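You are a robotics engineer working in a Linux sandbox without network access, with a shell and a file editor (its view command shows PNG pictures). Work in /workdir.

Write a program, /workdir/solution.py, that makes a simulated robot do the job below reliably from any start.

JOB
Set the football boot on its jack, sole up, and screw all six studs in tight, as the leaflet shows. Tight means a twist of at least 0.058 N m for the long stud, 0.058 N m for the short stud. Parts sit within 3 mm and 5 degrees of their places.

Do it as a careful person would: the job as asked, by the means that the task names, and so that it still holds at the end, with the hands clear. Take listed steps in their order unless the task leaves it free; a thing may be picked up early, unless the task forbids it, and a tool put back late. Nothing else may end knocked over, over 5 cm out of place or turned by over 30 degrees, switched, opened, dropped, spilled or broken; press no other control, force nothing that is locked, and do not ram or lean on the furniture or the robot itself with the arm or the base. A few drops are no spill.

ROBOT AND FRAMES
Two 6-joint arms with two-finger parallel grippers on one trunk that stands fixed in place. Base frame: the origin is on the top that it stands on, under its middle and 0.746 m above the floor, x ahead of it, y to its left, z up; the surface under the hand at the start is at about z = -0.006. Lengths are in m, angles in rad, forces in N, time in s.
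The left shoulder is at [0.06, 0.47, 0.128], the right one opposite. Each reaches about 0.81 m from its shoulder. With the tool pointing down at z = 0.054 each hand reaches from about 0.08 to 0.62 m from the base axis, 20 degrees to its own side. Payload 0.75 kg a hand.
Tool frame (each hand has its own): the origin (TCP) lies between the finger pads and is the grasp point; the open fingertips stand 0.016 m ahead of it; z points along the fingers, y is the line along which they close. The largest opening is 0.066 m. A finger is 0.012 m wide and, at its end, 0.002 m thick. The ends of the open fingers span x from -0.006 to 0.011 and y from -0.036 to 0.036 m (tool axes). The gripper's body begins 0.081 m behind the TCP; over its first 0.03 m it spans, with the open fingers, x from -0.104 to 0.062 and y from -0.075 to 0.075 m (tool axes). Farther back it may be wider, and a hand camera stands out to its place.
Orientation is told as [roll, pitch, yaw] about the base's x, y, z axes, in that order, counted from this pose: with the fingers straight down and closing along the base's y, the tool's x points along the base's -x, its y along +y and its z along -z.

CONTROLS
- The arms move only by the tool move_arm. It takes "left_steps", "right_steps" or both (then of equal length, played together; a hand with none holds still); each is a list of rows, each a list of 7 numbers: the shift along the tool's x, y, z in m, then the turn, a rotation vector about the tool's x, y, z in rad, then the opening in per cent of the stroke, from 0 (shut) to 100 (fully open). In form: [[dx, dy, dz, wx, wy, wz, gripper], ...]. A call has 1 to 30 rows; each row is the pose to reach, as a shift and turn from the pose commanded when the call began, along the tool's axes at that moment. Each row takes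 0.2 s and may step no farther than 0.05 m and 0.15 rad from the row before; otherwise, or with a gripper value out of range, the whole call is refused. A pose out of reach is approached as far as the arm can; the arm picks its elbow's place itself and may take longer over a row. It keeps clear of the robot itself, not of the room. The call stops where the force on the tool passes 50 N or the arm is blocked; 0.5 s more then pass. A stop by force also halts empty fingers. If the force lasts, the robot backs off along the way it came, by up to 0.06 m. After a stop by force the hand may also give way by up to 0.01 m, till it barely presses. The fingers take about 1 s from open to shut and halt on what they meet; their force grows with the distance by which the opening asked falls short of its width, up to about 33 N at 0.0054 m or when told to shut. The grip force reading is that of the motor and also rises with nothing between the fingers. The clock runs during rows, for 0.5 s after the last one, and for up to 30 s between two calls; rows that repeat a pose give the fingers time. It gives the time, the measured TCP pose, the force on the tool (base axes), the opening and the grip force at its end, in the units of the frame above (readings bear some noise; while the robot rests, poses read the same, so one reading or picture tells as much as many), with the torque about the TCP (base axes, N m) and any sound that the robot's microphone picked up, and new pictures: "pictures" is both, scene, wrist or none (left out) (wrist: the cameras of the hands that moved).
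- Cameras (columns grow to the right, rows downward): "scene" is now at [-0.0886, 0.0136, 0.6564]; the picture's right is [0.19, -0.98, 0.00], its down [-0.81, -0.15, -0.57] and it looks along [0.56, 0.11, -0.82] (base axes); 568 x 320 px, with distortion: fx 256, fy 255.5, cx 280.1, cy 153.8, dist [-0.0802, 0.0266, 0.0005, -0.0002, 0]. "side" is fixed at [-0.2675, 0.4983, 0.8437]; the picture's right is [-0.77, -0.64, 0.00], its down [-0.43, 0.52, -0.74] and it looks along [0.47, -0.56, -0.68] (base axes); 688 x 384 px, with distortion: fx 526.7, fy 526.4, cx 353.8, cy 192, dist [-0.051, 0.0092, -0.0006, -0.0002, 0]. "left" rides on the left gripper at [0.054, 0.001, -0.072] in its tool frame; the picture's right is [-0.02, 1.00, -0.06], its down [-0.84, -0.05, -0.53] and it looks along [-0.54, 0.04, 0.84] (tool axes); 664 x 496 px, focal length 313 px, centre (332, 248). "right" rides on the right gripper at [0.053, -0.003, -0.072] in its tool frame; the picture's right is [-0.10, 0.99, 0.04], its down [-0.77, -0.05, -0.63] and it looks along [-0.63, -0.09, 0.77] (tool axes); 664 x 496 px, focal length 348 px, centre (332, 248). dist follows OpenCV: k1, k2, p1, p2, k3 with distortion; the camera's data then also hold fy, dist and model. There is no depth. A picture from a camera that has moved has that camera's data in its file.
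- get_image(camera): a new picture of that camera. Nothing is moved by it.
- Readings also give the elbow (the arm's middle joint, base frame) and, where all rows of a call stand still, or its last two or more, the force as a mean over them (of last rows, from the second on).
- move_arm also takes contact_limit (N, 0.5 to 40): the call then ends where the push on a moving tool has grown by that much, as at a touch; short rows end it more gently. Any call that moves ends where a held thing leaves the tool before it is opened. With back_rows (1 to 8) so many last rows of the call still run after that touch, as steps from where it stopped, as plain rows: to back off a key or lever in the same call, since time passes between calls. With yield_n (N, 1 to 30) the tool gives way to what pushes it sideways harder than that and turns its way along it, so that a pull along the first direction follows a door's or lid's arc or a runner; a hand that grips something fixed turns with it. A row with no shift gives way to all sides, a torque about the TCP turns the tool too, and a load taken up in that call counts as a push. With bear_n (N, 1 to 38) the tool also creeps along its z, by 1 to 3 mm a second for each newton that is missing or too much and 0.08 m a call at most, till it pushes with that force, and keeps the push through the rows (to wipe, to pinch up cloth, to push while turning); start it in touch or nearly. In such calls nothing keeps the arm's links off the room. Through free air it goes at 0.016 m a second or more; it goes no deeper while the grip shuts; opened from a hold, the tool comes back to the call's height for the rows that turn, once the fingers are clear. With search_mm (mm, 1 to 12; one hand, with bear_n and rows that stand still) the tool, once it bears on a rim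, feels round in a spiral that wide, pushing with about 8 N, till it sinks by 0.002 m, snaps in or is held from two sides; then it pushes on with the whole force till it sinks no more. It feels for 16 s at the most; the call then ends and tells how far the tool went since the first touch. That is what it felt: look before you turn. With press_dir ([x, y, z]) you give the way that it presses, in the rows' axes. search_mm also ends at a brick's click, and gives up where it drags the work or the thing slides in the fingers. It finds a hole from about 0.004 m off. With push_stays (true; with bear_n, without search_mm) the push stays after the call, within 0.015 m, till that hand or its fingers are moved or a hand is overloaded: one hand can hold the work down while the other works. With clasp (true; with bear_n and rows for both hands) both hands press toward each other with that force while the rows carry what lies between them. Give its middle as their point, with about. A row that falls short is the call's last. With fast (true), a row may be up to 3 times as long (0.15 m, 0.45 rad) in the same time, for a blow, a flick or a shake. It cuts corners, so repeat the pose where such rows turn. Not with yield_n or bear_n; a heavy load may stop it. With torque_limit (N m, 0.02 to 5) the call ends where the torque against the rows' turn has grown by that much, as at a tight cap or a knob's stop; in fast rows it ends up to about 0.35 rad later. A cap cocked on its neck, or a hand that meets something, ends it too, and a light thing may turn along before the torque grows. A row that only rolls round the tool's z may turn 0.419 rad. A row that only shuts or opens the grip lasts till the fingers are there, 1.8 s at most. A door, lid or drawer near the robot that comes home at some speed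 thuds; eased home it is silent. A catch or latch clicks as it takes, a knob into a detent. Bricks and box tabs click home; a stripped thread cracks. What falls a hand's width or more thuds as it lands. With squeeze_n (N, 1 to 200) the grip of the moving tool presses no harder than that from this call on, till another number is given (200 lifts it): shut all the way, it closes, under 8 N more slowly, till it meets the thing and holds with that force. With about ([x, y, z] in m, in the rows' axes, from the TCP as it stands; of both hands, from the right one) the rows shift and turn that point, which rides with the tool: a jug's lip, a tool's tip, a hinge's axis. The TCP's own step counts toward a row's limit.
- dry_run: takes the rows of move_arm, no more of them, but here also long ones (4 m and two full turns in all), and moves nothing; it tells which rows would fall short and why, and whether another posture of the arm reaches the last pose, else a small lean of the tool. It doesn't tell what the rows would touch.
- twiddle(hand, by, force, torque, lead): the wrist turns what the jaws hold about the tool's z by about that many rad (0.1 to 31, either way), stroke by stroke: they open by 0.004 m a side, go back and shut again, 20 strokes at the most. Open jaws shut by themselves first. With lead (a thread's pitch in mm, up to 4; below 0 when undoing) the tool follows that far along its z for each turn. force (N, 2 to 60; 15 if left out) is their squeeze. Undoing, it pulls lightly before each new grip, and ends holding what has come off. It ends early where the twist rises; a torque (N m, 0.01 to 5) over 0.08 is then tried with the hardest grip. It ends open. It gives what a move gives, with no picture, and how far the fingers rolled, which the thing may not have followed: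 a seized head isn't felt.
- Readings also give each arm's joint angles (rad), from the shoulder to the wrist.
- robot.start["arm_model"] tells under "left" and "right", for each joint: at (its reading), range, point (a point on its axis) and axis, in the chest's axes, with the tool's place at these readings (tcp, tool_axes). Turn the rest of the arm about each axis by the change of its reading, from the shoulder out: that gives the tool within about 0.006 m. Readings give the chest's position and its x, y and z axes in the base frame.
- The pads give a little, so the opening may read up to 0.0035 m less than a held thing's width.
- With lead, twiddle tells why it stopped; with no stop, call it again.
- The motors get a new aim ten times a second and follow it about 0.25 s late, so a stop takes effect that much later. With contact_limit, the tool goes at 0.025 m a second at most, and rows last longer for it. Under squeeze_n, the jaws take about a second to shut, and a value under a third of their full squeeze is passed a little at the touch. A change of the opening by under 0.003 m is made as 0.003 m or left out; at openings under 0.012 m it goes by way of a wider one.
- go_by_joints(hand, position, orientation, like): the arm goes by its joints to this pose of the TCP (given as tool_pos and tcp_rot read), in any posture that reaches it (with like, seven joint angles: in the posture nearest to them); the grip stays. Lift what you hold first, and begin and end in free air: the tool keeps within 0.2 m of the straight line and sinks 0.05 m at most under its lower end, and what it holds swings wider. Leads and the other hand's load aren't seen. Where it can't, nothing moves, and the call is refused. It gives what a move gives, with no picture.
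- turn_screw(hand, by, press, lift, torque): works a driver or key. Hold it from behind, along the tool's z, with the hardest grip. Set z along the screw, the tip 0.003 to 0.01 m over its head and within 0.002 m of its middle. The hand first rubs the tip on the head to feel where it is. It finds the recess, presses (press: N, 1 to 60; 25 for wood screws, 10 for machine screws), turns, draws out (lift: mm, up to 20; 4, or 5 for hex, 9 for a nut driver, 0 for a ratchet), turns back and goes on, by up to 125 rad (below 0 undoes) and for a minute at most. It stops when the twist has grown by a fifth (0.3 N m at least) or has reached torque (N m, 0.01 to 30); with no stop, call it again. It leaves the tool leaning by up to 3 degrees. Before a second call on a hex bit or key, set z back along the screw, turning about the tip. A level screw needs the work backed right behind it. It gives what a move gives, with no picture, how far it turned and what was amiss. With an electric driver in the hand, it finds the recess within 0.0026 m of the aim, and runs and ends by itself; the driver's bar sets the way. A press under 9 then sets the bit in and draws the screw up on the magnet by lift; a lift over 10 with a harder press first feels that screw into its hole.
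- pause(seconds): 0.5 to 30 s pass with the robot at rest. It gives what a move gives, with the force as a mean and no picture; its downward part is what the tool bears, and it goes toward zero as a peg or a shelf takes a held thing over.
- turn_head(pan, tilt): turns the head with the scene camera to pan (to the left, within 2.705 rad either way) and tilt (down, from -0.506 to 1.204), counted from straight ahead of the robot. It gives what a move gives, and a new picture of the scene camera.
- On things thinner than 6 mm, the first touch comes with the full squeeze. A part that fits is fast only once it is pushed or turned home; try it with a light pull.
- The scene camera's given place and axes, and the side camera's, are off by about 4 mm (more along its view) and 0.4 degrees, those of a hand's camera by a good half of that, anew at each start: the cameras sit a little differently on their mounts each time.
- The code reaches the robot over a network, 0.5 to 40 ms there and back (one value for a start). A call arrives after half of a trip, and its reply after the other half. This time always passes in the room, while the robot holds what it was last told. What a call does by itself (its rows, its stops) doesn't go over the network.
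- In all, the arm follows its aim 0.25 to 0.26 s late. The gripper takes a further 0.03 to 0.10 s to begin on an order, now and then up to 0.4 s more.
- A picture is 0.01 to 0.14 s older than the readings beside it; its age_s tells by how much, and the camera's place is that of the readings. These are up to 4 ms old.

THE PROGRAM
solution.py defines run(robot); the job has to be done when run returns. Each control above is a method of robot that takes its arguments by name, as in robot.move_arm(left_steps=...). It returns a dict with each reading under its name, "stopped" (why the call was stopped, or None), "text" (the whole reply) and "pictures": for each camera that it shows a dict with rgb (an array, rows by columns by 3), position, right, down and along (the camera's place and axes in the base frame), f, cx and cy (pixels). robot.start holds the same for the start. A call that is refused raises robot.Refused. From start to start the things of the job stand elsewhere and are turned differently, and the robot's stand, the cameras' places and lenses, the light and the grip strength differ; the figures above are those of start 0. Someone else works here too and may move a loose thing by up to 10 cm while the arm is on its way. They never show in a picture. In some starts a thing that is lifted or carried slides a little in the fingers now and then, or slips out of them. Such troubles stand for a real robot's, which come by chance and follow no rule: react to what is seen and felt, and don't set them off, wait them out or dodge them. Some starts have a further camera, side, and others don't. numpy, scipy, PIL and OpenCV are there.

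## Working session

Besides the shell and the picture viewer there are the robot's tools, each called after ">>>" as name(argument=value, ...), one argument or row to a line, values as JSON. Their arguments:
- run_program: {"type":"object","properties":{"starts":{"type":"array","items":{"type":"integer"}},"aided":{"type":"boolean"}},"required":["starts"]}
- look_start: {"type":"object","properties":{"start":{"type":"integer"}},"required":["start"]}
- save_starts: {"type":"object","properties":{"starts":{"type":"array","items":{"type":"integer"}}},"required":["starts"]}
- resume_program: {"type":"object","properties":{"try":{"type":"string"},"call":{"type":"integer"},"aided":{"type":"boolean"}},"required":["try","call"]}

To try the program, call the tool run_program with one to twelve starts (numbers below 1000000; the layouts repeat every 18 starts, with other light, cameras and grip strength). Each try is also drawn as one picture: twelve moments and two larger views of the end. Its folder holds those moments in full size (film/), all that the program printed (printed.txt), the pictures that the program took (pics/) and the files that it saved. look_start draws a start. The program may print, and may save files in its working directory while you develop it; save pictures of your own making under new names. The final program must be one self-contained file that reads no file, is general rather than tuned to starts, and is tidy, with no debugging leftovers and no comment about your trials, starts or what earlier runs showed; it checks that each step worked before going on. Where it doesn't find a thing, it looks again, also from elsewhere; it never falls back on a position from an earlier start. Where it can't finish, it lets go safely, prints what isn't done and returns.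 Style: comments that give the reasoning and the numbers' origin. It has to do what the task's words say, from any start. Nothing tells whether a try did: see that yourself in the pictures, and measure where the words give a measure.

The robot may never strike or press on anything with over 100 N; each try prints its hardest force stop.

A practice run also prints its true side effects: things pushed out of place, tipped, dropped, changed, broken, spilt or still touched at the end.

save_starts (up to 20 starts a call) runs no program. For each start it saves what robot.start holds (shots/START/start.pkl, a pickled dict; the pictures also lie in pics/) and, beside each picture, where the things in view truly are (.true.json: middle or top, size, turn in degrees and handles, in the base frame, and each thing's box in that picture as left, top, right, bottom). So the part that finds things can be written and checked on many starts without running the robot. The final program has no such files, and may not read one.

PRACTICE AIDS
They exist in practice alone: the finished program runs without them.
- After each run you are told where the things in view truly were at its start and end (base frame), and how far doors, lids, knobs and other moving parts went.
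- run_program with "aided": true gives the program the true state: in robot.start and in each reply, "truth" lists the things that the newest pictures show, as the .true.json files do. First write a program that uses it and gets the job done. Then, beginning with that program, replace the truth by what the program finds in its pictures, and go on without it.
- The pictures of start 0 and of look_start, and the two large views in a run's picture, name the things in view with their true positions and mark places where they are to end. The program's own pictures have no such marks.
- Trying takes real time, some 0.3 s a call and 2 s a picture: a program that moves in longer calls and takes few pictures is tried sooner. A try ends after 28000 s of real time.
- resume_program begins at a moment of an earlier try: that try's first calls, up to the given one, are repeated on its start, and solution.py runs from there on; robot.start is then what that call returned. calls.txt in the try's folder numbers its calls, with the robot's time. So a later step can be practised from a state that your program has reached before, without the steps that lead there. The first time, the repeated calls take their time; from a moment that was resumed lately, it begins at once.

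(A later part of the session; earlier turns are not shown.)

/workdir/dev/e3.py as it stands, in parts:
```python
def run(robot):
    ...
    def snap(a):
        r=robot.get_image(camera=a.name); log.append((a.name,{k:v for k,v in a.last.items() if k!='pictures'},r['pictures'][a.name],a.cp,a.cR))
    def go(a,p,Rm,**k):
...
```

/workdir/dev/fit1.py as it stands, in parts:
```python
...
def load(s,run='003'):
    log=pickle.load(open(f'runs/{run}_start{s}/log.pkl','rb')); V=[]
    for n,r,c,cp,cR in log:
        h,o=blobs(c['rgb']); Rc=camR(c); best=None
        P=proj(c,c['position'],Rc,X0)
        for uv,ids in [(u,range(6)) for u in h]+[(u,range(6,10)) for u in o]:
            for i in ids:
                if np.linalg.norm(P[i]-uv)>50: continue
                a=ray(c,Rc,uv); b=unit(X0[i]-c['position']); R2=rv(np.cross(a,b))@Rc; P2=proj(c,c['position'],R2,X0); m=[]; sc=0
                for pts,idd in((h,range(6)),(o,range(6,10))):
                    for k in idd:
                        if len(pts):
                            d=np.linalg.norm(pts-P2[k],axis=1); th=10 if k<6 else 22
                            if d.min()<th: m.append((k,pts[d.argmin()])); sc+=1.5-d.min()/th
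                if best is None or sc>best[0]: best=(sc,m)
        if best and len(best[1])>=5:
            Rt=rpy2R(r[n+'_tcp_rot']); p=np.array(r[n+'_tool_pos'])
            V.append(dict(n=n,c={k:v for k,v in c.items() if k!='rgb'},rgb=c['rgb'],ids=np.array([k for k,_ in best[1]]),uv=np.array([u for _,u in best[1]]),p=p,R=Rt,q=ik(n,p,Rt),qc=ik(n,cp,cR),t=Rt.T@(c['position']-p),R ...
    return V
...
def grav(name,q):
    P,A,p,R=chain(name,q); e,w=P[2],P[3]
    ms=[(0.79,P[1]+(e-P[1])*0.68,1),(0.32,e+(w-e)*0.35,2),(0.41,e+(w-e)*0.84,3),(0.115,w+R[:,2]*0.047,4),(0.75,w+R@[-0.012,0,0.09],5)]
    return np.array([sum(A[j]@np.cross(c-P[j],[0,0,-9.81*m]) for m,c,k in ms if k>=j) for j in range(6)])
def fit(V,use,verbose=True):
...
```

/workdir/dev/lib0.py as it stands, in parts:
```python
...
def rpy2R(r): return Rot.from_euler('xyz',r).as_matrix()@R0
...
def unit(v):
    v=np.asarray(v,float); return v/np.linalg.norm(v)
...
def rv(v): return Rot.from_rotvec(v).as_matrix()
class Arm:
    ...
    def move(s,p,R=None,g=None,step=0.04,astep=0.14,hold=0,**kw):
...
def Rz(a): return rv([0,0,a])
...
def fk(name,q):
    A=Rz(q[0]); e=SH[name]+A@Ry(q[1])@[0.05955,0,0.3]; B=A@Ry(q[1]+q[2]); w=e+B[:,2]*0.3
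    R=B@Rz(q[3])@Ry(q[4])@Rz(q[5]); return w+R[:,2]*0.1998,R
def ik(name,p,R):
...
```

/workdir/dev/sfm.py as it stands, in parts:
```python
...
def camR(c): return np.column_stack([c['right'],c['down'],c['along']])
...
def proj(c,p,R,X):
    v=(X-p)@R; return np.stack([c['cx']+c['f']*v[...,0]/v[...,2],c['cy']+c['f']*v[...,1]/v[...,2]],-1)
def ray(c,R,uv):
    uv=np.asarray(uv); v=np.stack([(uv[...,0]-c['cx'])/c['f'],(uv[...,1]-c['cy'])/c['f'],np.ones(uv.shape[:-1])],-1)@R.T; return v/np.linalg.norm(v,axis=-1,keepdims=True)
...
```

View /workdir/dev/v.png

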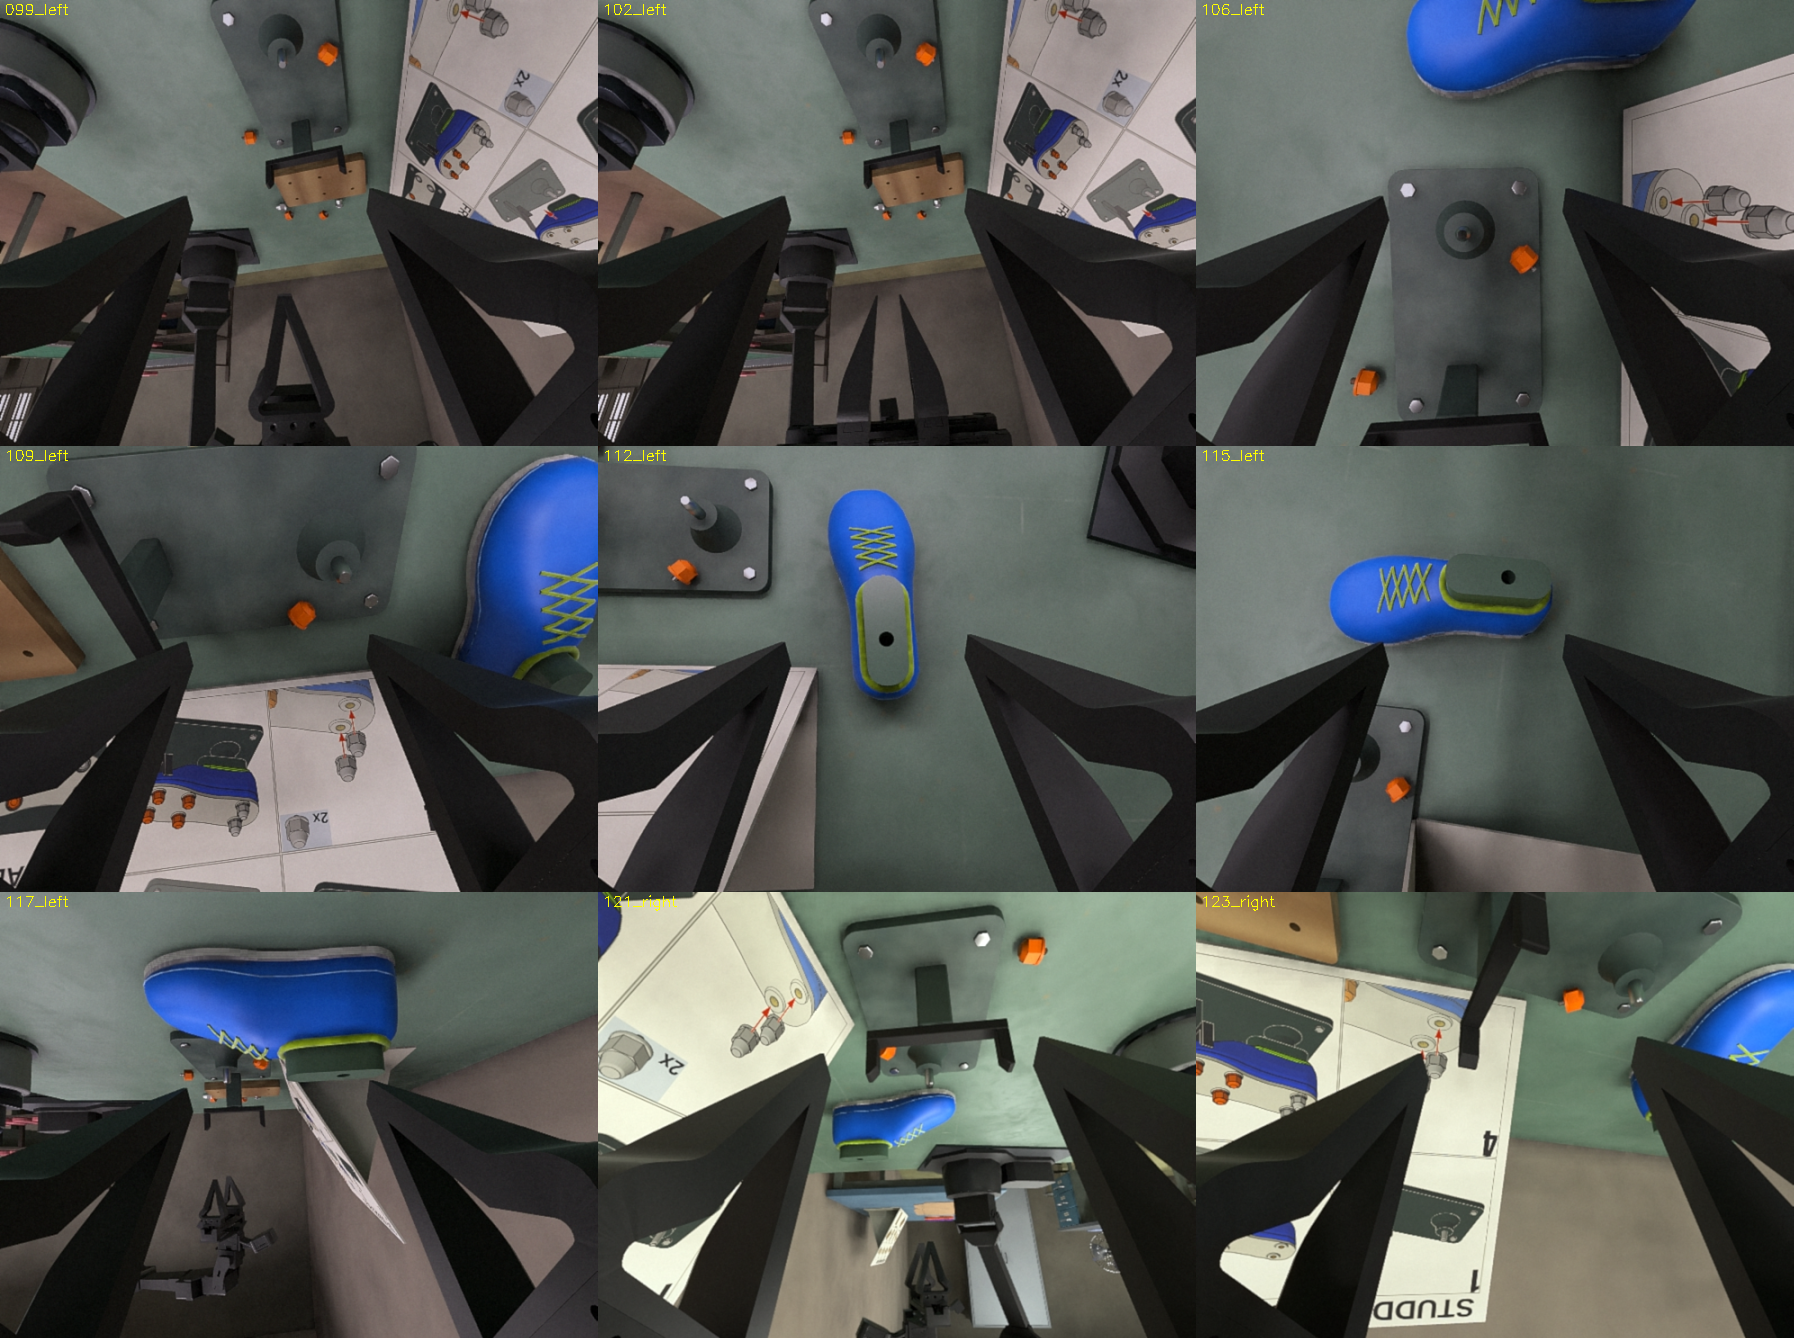

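View /workdir/dev/v2.png

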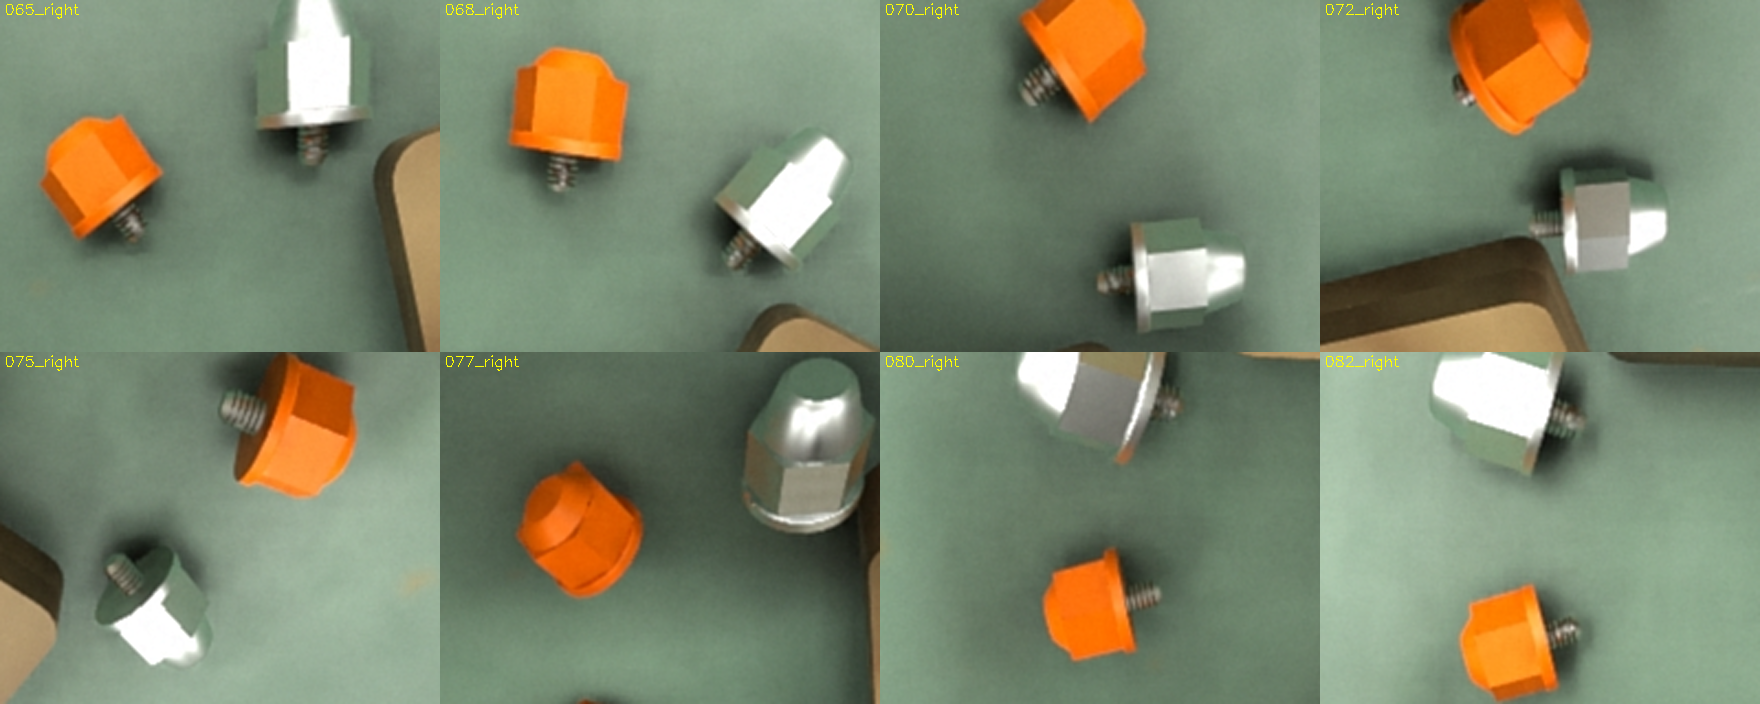

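```bash
cd /workdir
cat > dev/geo.py <<'E'
import sys,os; sys.path.insert(0,'dev')
from fit1 import *
if not os.path.exists('dev/cal0.pkl'):
    V=load(0); r,D,X,E=fit(V,['off','comp','eye'],False); pickle.dump((D,X),open('dev/cal0.pkl','wb'))
D,XL=pickle.load(open('dev/cal0.pkl','rb'))
def view(n,r,c):
    Rt=rpy2R(r[n+'_tcp_rot']); p=np.array(r[n+'_tool_pos']); q=ik(n,p,Rt); d=D[n]
    P,R=fk(n,q+d['off']+d['comp']*grav(n,q))
    return dict(c=c,p=P+R@(Rt.T@(c['position']-p)+d['eye'][:3]),R=R@rv(d['eye'][3:])@Rt.T@camR(c),tp=P,tR=R,w=r[n+'_width'])
W={}
for (n,r,im),k in zip(pickle.load(open('runs/002_start0/log.pkl','rb')),(2,4,7,9,13,15,17,21,23,27)): W[k]=view(n,r,im['pictures'][n])
for (n,r,c,_,_),k in zip(pickle.load(open('runs/005_start0/log.pkl','rb')),(65,68,70,72,75,77,80,82,86,88,90,92,95,99,102,106,109,112,115,117,121,123)): W[k]=view(n,r,c)
def tri(obs):
    A=0;b=0
    for k,uv in obs:
        v=W[k]; d=ray(v['c'],v['R'],np.array(uv,float)); M=np.eye(3)-np.outer(d,d); A=A+M; b=b+M@v['p']
    X=np.linalg.solve(A,b); return X,np.array([np.linalg.norm(proj(W[k]['c'],W[k]['p'],W[k]['R'],X)-uv) for k,uv in obs])
def ortho(v,o,ex,ey,xr,yr,s=4,grid=10):
    xs=np.arange(xr[0],xr[1],1/s); ys=np.arange(yr[1],yr[0],-1/s); gx,gy=np.meshgrid(xs,ys)
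    P=np.asarray(o)+gx[...,None]*np.asarray(ex)/1e3+gy[...,None]*np.asarray(ey)/1e3; uv=proj(v['c'],v['p'],v['R'],P).astype(np.float32)-.5
    im=cv2.remap(v['c']['rgb'][...,::-1].copy(),uv[...,0],uv[...,1],cv2.INTER_CUBIC); im=(255*(im/255.)**0.65).astype(np.uint8)
    for x in range(int(np.ceil(xr[0]/grid))*grid,xr[1],grid):
        for y in range(int(np.ceil(yr[0]/grid))*grid,yr[1],grid): cv2.drawMarker(im,(int((x-xr[0])*s),int((yr[1]-y)*s)),(0,255,255) if x and y else (0,0,255),0,3)
        if x%(2*grid)==0: cv2.putText(im,str(x),(int((x-xr[0])*s)-8,10),0,0.35,(255,255,255))
    for y in range(int(np.ceil(yr[0]/grid))*grid,yr[1],grid): cv2.putText(im,str(y),(0,int((yr[1]-y)*s)+3),0,0.35,(255,255,255))
    return im
def tile(ims,cols,out='dev/v.png'):
    h=max(i.shape[0] for i in ims); w=max(i.shape[1] for i in ims); M=np.zeros(((len(ims)+cols-1)//cols*h,cols*w,3),np.uint8)
    for k,i in enumerate(ims): M[k//cols*h:k//cols*h+i.shape[0],k%cols*w:k%cols*w+i.shape[1]]=i
    cv2.imwrite(out,M)
E
cat > dev/g1.py <<'E'
from geo import *
def m(k,x,y):
    o={99:(0,0),102:(598,0),106:(1196,0),109:(0,446),112:(598,446),115:(1196,446),117:(0,892),121:(598,892),123:(1196,892)}
    if k in o: return k,((x+.5-o[k][0])/.9,(y+.5-o[k][1])/.9)
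    o={7:(1328,0),9:(0,496),2:(0,0),4:(664,0)}; return k,(x+.5-o[k][0],y+.5-o[k][1])
P={}
for name,obs in dict(pin=[(112,685,501),(106,1464,236),(7,1585,189),(9,244,721),(123,1637,999),(109,344,577)],
  b1=[(112,750,484),(106,1408,190),(7,1531,123),(9,173,631),(121,964,1066),(109,389,466)],b2=[(112,749,573),(106,1519,187),(7,1647,138),(9,326,648),(115,1405,727),(109,371,601)],
  b3=[(106,1416,405),(7,1541,307),(9,198,847),(121,982,939)],b4=[(106,1523,398),(7,1632,310),(9,302,849),(121,866,951),(123,1439,953)],
  hole=[(112,886,638),(115,1508,577),(117,343,1075),(2,301,143),(4,992,169)]).items():
    X,e=tri([m(*o) for o in obs]); P[name]=X; print(name,X*1e3,e)
c=(P['b1']+P['b2']+P['b3']+P['b4'])/4; ex=P['b3']+P['b4']-P['b1']-P['b2']; ex[2]=0; ex=unit(ex); ez=np.array([0,0,1.]); ey=np.cross(ez,ex)
print(c,ex); T=-0.006
for k in P: print(k,np.array([(P[k]-c)@ex,(P[k]-c)@ey,P[k][2]-T])*1e3)
o=np.r_[c[:2],T]
print('rack',[np.round(np.array([(x-o)@ex,(x-o)@ey,x[2]-T])*1e3,1) for x in XL[:6]])
a=np.radians(-162); bx=np.array([np.cos(a),np.sin(a),0]); by=np.cross(ez,bx); bo=np.r_[P['hole'][:2],T]
print('boot centre',(np.array([0.278,0.18,0])-bo)@bx,(np.array([0.278,0.18,0])-bo)@by)
tile([ortho(W[106],o+ez*.0098,ex,ey,(-110,110),(-65,65)),ortho(W[121],o+ex*.063,ey,ez,(-110,110),(-10,120)),
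 ortho(W[123],o,ex,ez,(-110,110),(-10,120)),ortho(W[117],bo,bx,ez,(-70,150),(-30,100)),
 ortho(W[112],bo+ez*.08,bx,by,(-70,150),(-65,65)),ortho(W[112],bo+ez*.02,bx,by,(-70,150),(-65,65))],2)
E
PYTHONPATH=dev python3 dev/g1.py
```

```text
Traceback (most recent call last):
  File "/workdir/dev/g1.py", line 1, in <module>
    from geo import *
  File "/workdir/dev/geo.py", line 2, in <module>
    from fit1 import *
  File "/workdir/dev/fit1.py", line 2, in <module>
    from sfm import *
  File "/workdir/dev/sfm.py", line 2, in <module>
    from lib0 import *
  File "/workdir/dev/lib0.py", line 1, in <module>
    import numpy as np, cv2, pickle, time
ModuleNotFoundError: No module named 'cv2'
```

View /workdir/dev/v.png

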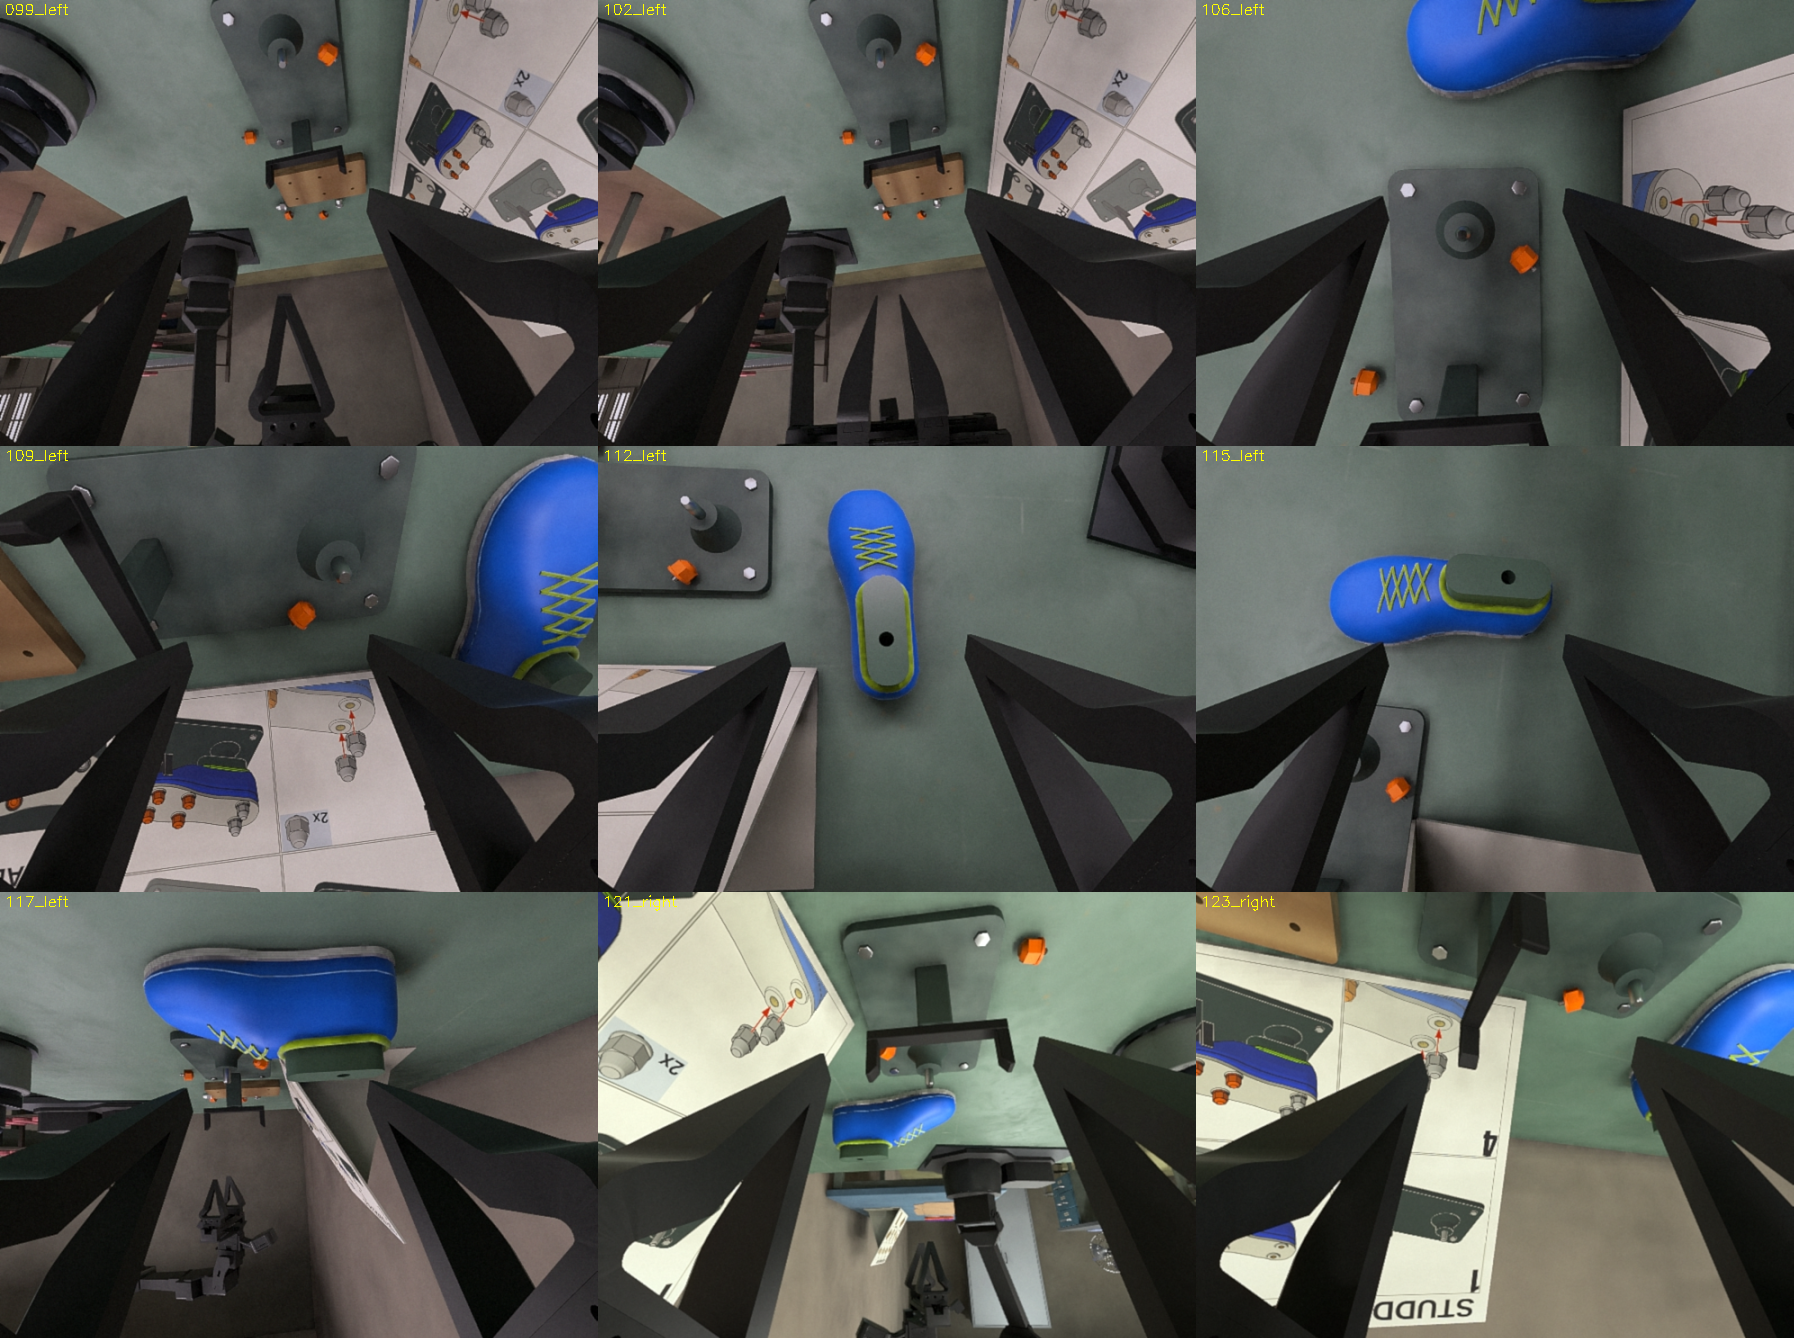

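```bash
cd /workdir; rm dev/v.png; python3 dev/g1.py
```

```text
['off', 'comp', 'eye'] [('left', 0.22), ('right', 0.18)]
pin [256.25  32.61  39.89] [1.43 0.74 1.29 2.09 1.58 3.58]
b1 [210.99  51.98   5.92] [3.1  0.64 1.25 1.5  1.41 3.47]
b2 [286.3   71.05   4.68] [2.29 0.8  1.71 1.78 0.97 1.86]
b3 [249.24 -98.92   5.14] [1.34 0.99 0.34 1.46]
b4 [325.92 -80.27   4.13] [2.79 2.57 1.77 0.59 0.86]
hole [321.25 199.88  74.84] [1.41 4.14 3.02 1.18 1.43]
[ 0.27 -0.01  0.  ] [ 0.25 -0.97  0.  ]
pin [-48.14   0.15  45.89]
b1 [-78.18 -38.84  11.92]
b2 [-77.86  38.84  10.68]
b3 [ 77.49 -39.46  11.14]
b4 [78.56 39.46 10.13]
hole [-193.9   104.83   80.84]
rack [array([166.9,  47.5,  13.6]), array([215.9,  47.2,  13.4]), array([166.6,  -1.3,  13.9]), array([215.5,  -1.6,  13.8]), array([166.3, -50.2,  14.2]), array([215.2, -50.5,  14. ])]
boot centre 0.04727817413478695 0.005540770313731061
```

View /workdir/dev/v.png

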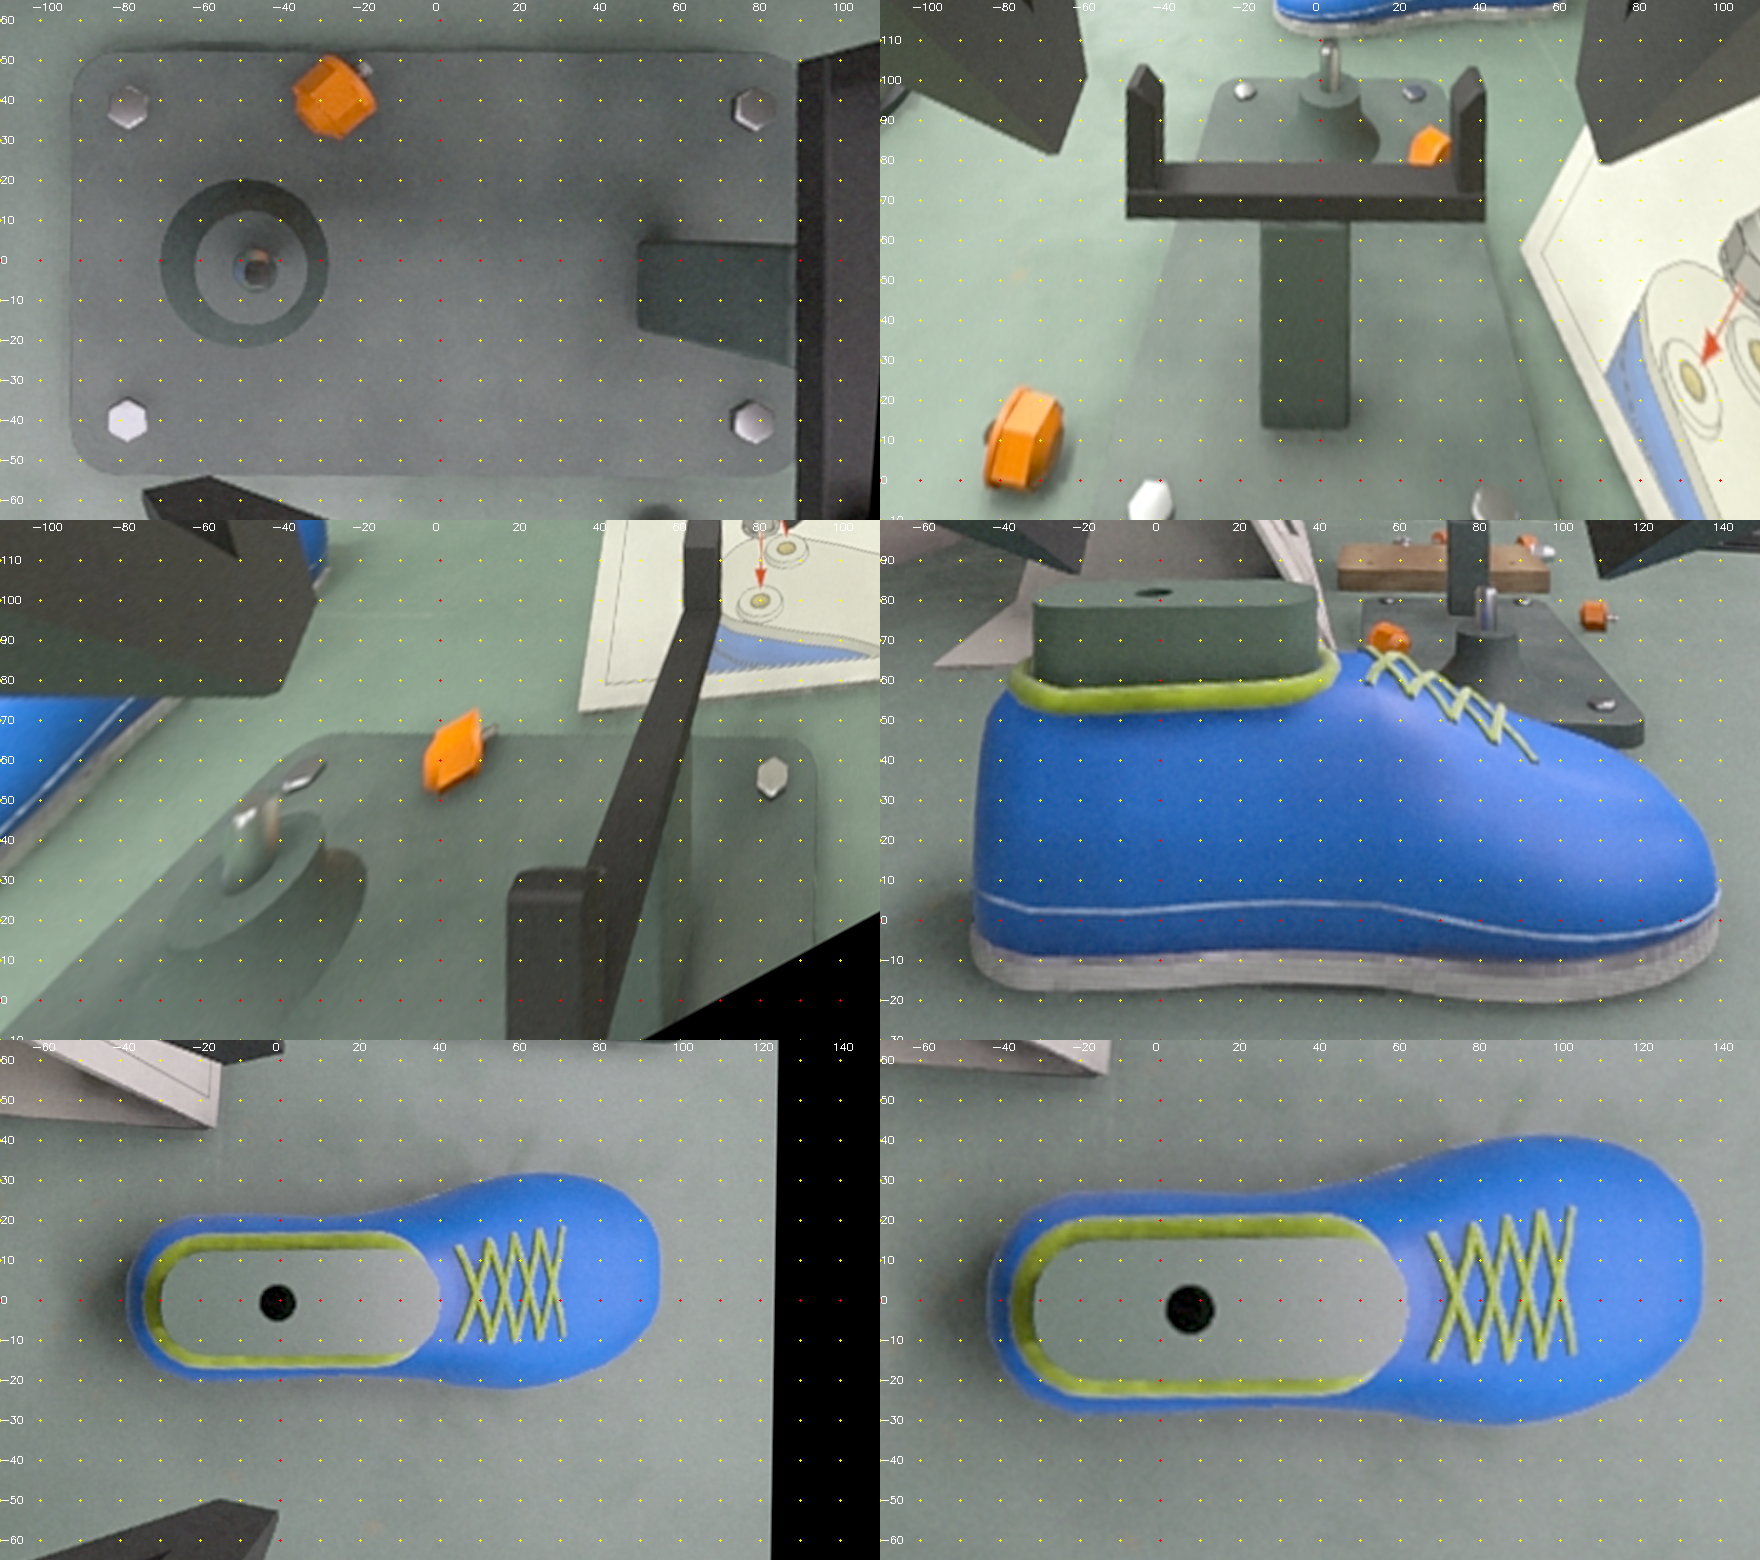

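```bash
cd /workdir
cat > dev/g2.py <<'E'
from geo import *
log=pickle.load(open('runs/005_start0/log.pkl','rb'))
def tool(n,r):
    q=ik(n,np.array(r[n+'_tool_pos']),rpy2R(r[n+'_tcp_rot'])); return fk(n,q+D[n]['off']+D[n]['comp']*grav(n,q))
p,R=tool('right',log[13][1]); a=ortho(W[99],p,R[:,0],R[:,2],(-50,50),(-100,30),s=4)
p,R=tool('right',log[14][1]); b=ortho(W[102],p,R[:,1],R[:,2],(-50,50),(-100,30),s=4); print(log[14][1]['right_width'])
ims=[a,b]
for k,sg in((86,1),(86,-1)):
    v=W[k]; p,R=v['tp'],v['tR']; print(v['w']); ims.append(ortho(v,p+sg*R[:,1]*v['w']/2,R[:,0],R[:,2],(-25,25),(-35,30),s=8,grid=5))
for k,c,yaw in((68,[0.258,-0.304,0.0014],-148),(70,[0.246,-0.271,0.0014],-180),(82,[0.258,-0.304,0.0014],-148),(72,[0.246,-0.271,0.0014],-180)):
    a=np.radians(yaw); ey=np.array([np.cos(a),np.sin(a),0]); ims.append(ortho(W[k],c,np.cross(ey,[0,0,1]),ey,(-14,14),(-18,18),s=14,grid=5)); print((W[k]['p']-c)@np.cross(ey,[0,0,1]),(W[k]['p']-c)@ey,W[k]['p'][2])
tile(ims,4); print([W[k]['w'] for k in(86,88,90,92,95)])
E
rm dev/v.png; python3 dev/g2.py
```

```text
0.0161
0.066
0.066
0.011627898934897624 -0.004565573216140166 0.13068324513775625
-0.017145328166956242 -0.012249290150877166 0.12934105489383801
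0.01678974992729227 -0.004859101522423813 0.13184516414613565
-0.10938821559322509 -0.011337187315510741 0.09281523203841749
[0.066, 0.04, 0.0199, 0.01, 0.0]
```

View /workdir/dev/v.png

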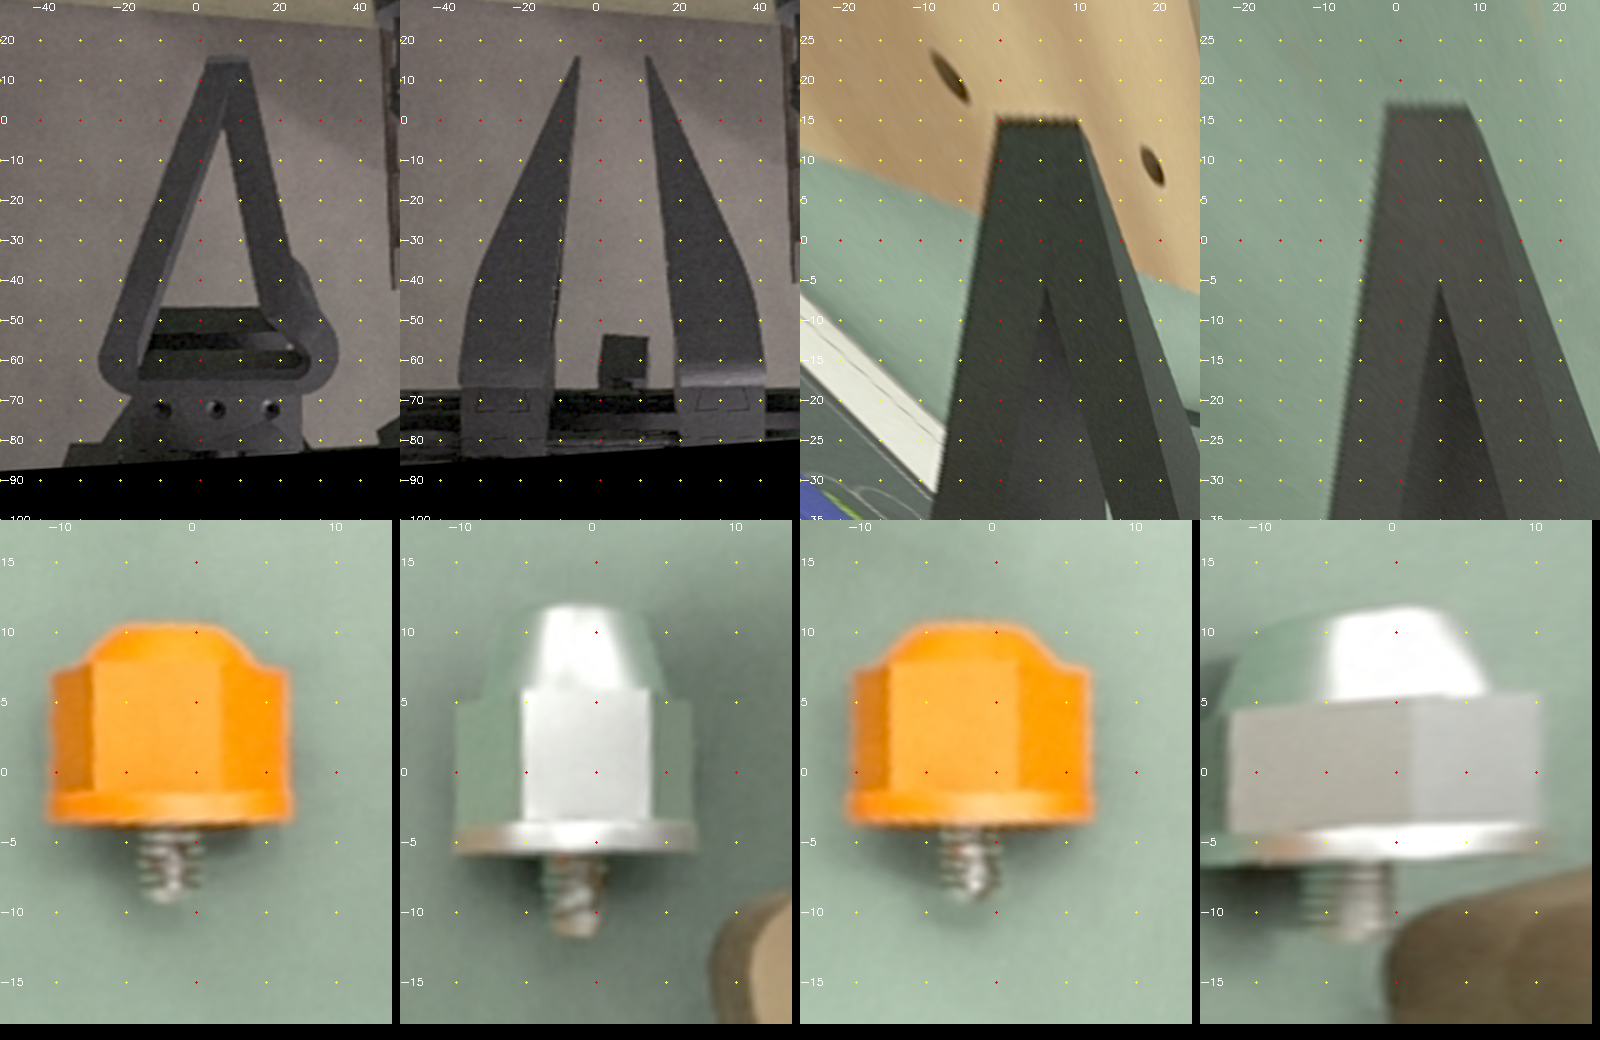

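```bash
cd /workdir
cat > dev/lib1.py <<'E'
import sys; sys.path.insert(0,'/workdir/dev')
from lib0 import *
from fit1 import grav,camR
D,XL=pickle.load(open('/workdir/dev/cal0.pkl','rb'))
LOGF=open('log.txt','w'); PICS=[]; T0=time.time()
def say(*a): print(*a,file=LOGF,flush=True)
Z=np.array([0,0,1.])
class TArm(Arm):
    def read(s,r):
        Arm.read(s,r); q=ik(s.name,s.p,s.R); s.qr=q; d=D[s.name]; s.tp,s.tR=fk(s.name,q+d['off']+d['comp']*grav(s.name,q))
    def toq(s,p,R):
        q=ik(s.name,p,R); d=D[s.name]; return q-d['off']-d['comp']*grav(s.name,q)
    def go(s,p,R,pt=(0,0,0),**k):
        return s.move(*fk(s.name,s.toq(np.asarray(p)-R@pt,R)),**k)
    def settle(s,p,R,pt=(0,0,0),tol=0.0015,n=6):
        for i in range(n):
            e=np.asarray(p)-s.tp-s.tR@pt
            if np.linalg.norm(e)<tol: break
            s.move(*fk(s.name,ik(s.name,s.cp,s.cR)+s.toq(np.asarray(p)-R@pt,R)-s.qr),hold=1)
        say('settle',i,(s.tp+s.tR@pt-p)*1e3)
    def aim(s,p,pt=(0,0,0),tol=0.0003,n=6,gain=0.8):
        es=[]
        for i in range(n+1):
            e=(np.asarray(p)-s.tp-s.tR@pt)[:2]; es.append(np.round(e*1e3,1))
            if np.linalg.norm(e)<tol or i==n: break
            l=s.tR@(np.array(pt)+[0,0,.1998]); J=np.column_stack([np.cross(s.tR[:,k],l)[:2] for k in(0,1)]); w=np.linalg.solve(J,e*gain)
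            R=s.cR@rv([w[0],w[1],0]); s.move(s.cp+(R[:,2]-s.cR[:,2])*.1998,R,hold=1)
        say('  aim',*es,'z',round((s.tp+s.tR@pt-p)[2]*1e3,1),'F',s.last.get(s.name+'_mean force'),'dq',(s.qr-ik(s.name,s.cp,s.cR))*1e3)
    def snap(s):
        r=s.robot.get_image(camera=s.name); PICS.append((s.name,{k:v for k,v in s.last.items() if k!='pictures'},r['pictures'][s.name],s.cp,s.cR,r.get('truth'))); pickle.dump(PICS,open('log.pkl','wb')); return r
    def sync(s): s.cp,s.cR=s.p.copy(),s.R.copy()
def near(r,p):
    t=min(r['truth'],key=lambda t:np.linalg.norm(np.array(t['centre'])-p)); return {k:v for k,v in t.items() if k not in('box','size')}
def extra(r): return [l for l in r['text'].split('\n') if not l.startswith(('left_','right_','chest','head','time','truth')) and 'joints allow' not in l]
E
cat > dev/e4.py <<'E'
def run(robot):
    L=TArm(robot,'left'); R=TArm(robot,'right')
    for st,hole in(([0.328,-0.309,0.002],XL[3]),([0.258,-0.304,0.002],XL[5])):
        t=near(robot.start,st); a=np.radians(t['yaw']); s=-np.array([np.cos(a),np.sin(a),0]); al=np.radians(45)
        c=np.array(t['centre'])-s*0.003+np.cross(-s,Z)*-0.0015; c[2]=0.0014
        z=-Z*np.cos(al)+s*np.sin(al); x=-s*np.cos(al)-Z*np.sin(al); Rm=np.column_stack([x,np.cross(z,x),z]); pt=np.array([0.0055,0,0.012])
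        R.go(c+Z*0.06,Rm,pt,g=45); R.go(c+Z*0.02,Rm,pt,step=0.01,hold=1); R.settle(c+Z*0.012,Rm,pt); R.snap()
        for k in range(12):
            h=(R.tp+R.tR@pt-c)[2]
            if h<0.0005: break
            R.move(R.cp-Z*min(0.003,max(h,0.001)),hold=1); R.aim(c,pt,tol=0.0005,n=2)
        R.snap()
        r=R.move(R.cp,g=0,hold=3); say('closed',R.w,r['right_grip_force'],extra(r),(R.tp+R.tR@pt-c)*1e3); say(near(R.snap(),c))
        R.move(R.cp+Z*0.05,step=0.01,hold=1); say(near(R.snap(),R.tp),R.tp+R.tR@pt,R.w)
        h=unit([0.6,0.8,0]) if hole is XL[5] else unit([0.7,0.7,0]); z=-Z*np.sin(al)+h*np.cos(al); x=Z*np.cos(al)+h*np.sin(al); R2=np.column_stack([x,np.cross(z,x),z])
        R2=Rz(0.7)@R2
        qa=ik('right',R.cp,R.cR); qb=R.toq(hole+Z*0.08-R2@pt,R2); say(qa,qb)
        for k in range(1,5): R.move(*fk('right',qa+(qb-qa)*k/4))
        sv=R2.T@-Z; tip=pt+sv*0.0128
        R.go(hole+Z*0.02,R2,tip,step=0.01,hold=1); R.settle(hole+Z*0.010,R2,tip); say(near(R.snap(),R.tp),R.tp+R.tR@(pt+sv*0.003),R.w)
        for k in range(12):
            R.move(R.cp-Z*0.0015,hold=1); R.aim(hole,tip,n=3)
            h=(R.tp+R.tR@tip-hole)[2]
            if k in(5,8): say(near(R.snap(),R.tp))
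            if h<-0.004: break
        say(near(R.snap(),R.tp),hole)
        r=R.move(R.cp,g=40,hold=3); say(extra(r)); R.move(R.cp+Z*0.03-R.cR[:,2]*0.02,step=0.01,hold=1); say(near(R.snap(),hole))
        R.move(R.cp+Z*0.08); qa=ik('right',R.cp,R.cR); qb=R.toq([0.27,-0.3,0.15],rpy2R([0,0,0.7]))
        for k in range(1,5): R.move(*fk('right',qa+(qb-qa)*k/4))
    say('real',time.time()-T0)
E
cat dev/lib1.py dev/e4.py > solution.py
```

```text
(no output)
```

>>> run_program(
  starts=[0],
  aided=true,
)

```text
start 0: the program ran to its end; ended at 158 s after 166 calls; force stops 0; side effects: none; picture: runs/006_start0/film.png
truly, at the start (base frame, m): football boot middle [0.278, 0.18, 0.034], turned -162.0 degrees; long stud middle [0.246, -0.271, 0.002], turned -180.0 degrees; long stud middle [0.353, -0.266, 0.002], turned 103.0 degrees; short stud middle [0.303, 0.022, 0.011], turned 146.0 degrees; short stud middle [0.208, -0.091, 0.002], turned 4.0 degrees; short stud middle [0.258, -0.304, 0.002], turned -148.0 degrees; short stud middle [0.328, -0.309, 0.002], turned -128.0 degrees; leaflet middle [0.494, -0.037, 0.127], turned -77.0 degrees
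truly, at the end (base frame, m): football boot middle [0.278, 0.18, 0.034], turned -162.0 degrees; long stud middle [0.246, -0.271, 0.002], turned -180.0 degrees; long stud middle [0.353, -0.266, 0.002], turned 103.0 degrees; short stud middle [0.303, 0.022, 0.011], turned 146.0 degrees; short stud middle [0.208, -0.091, 0.002], turned 4.0 degrees; short stud middle [0.271, -0.244, 0.017], turned 132.0 degrees; short stud middle [0.317, -0.232, 0.017], turned -2.0 degrees; leaflet middle [0.494, -0.037, 0.127], turned -77.0 degrees
```

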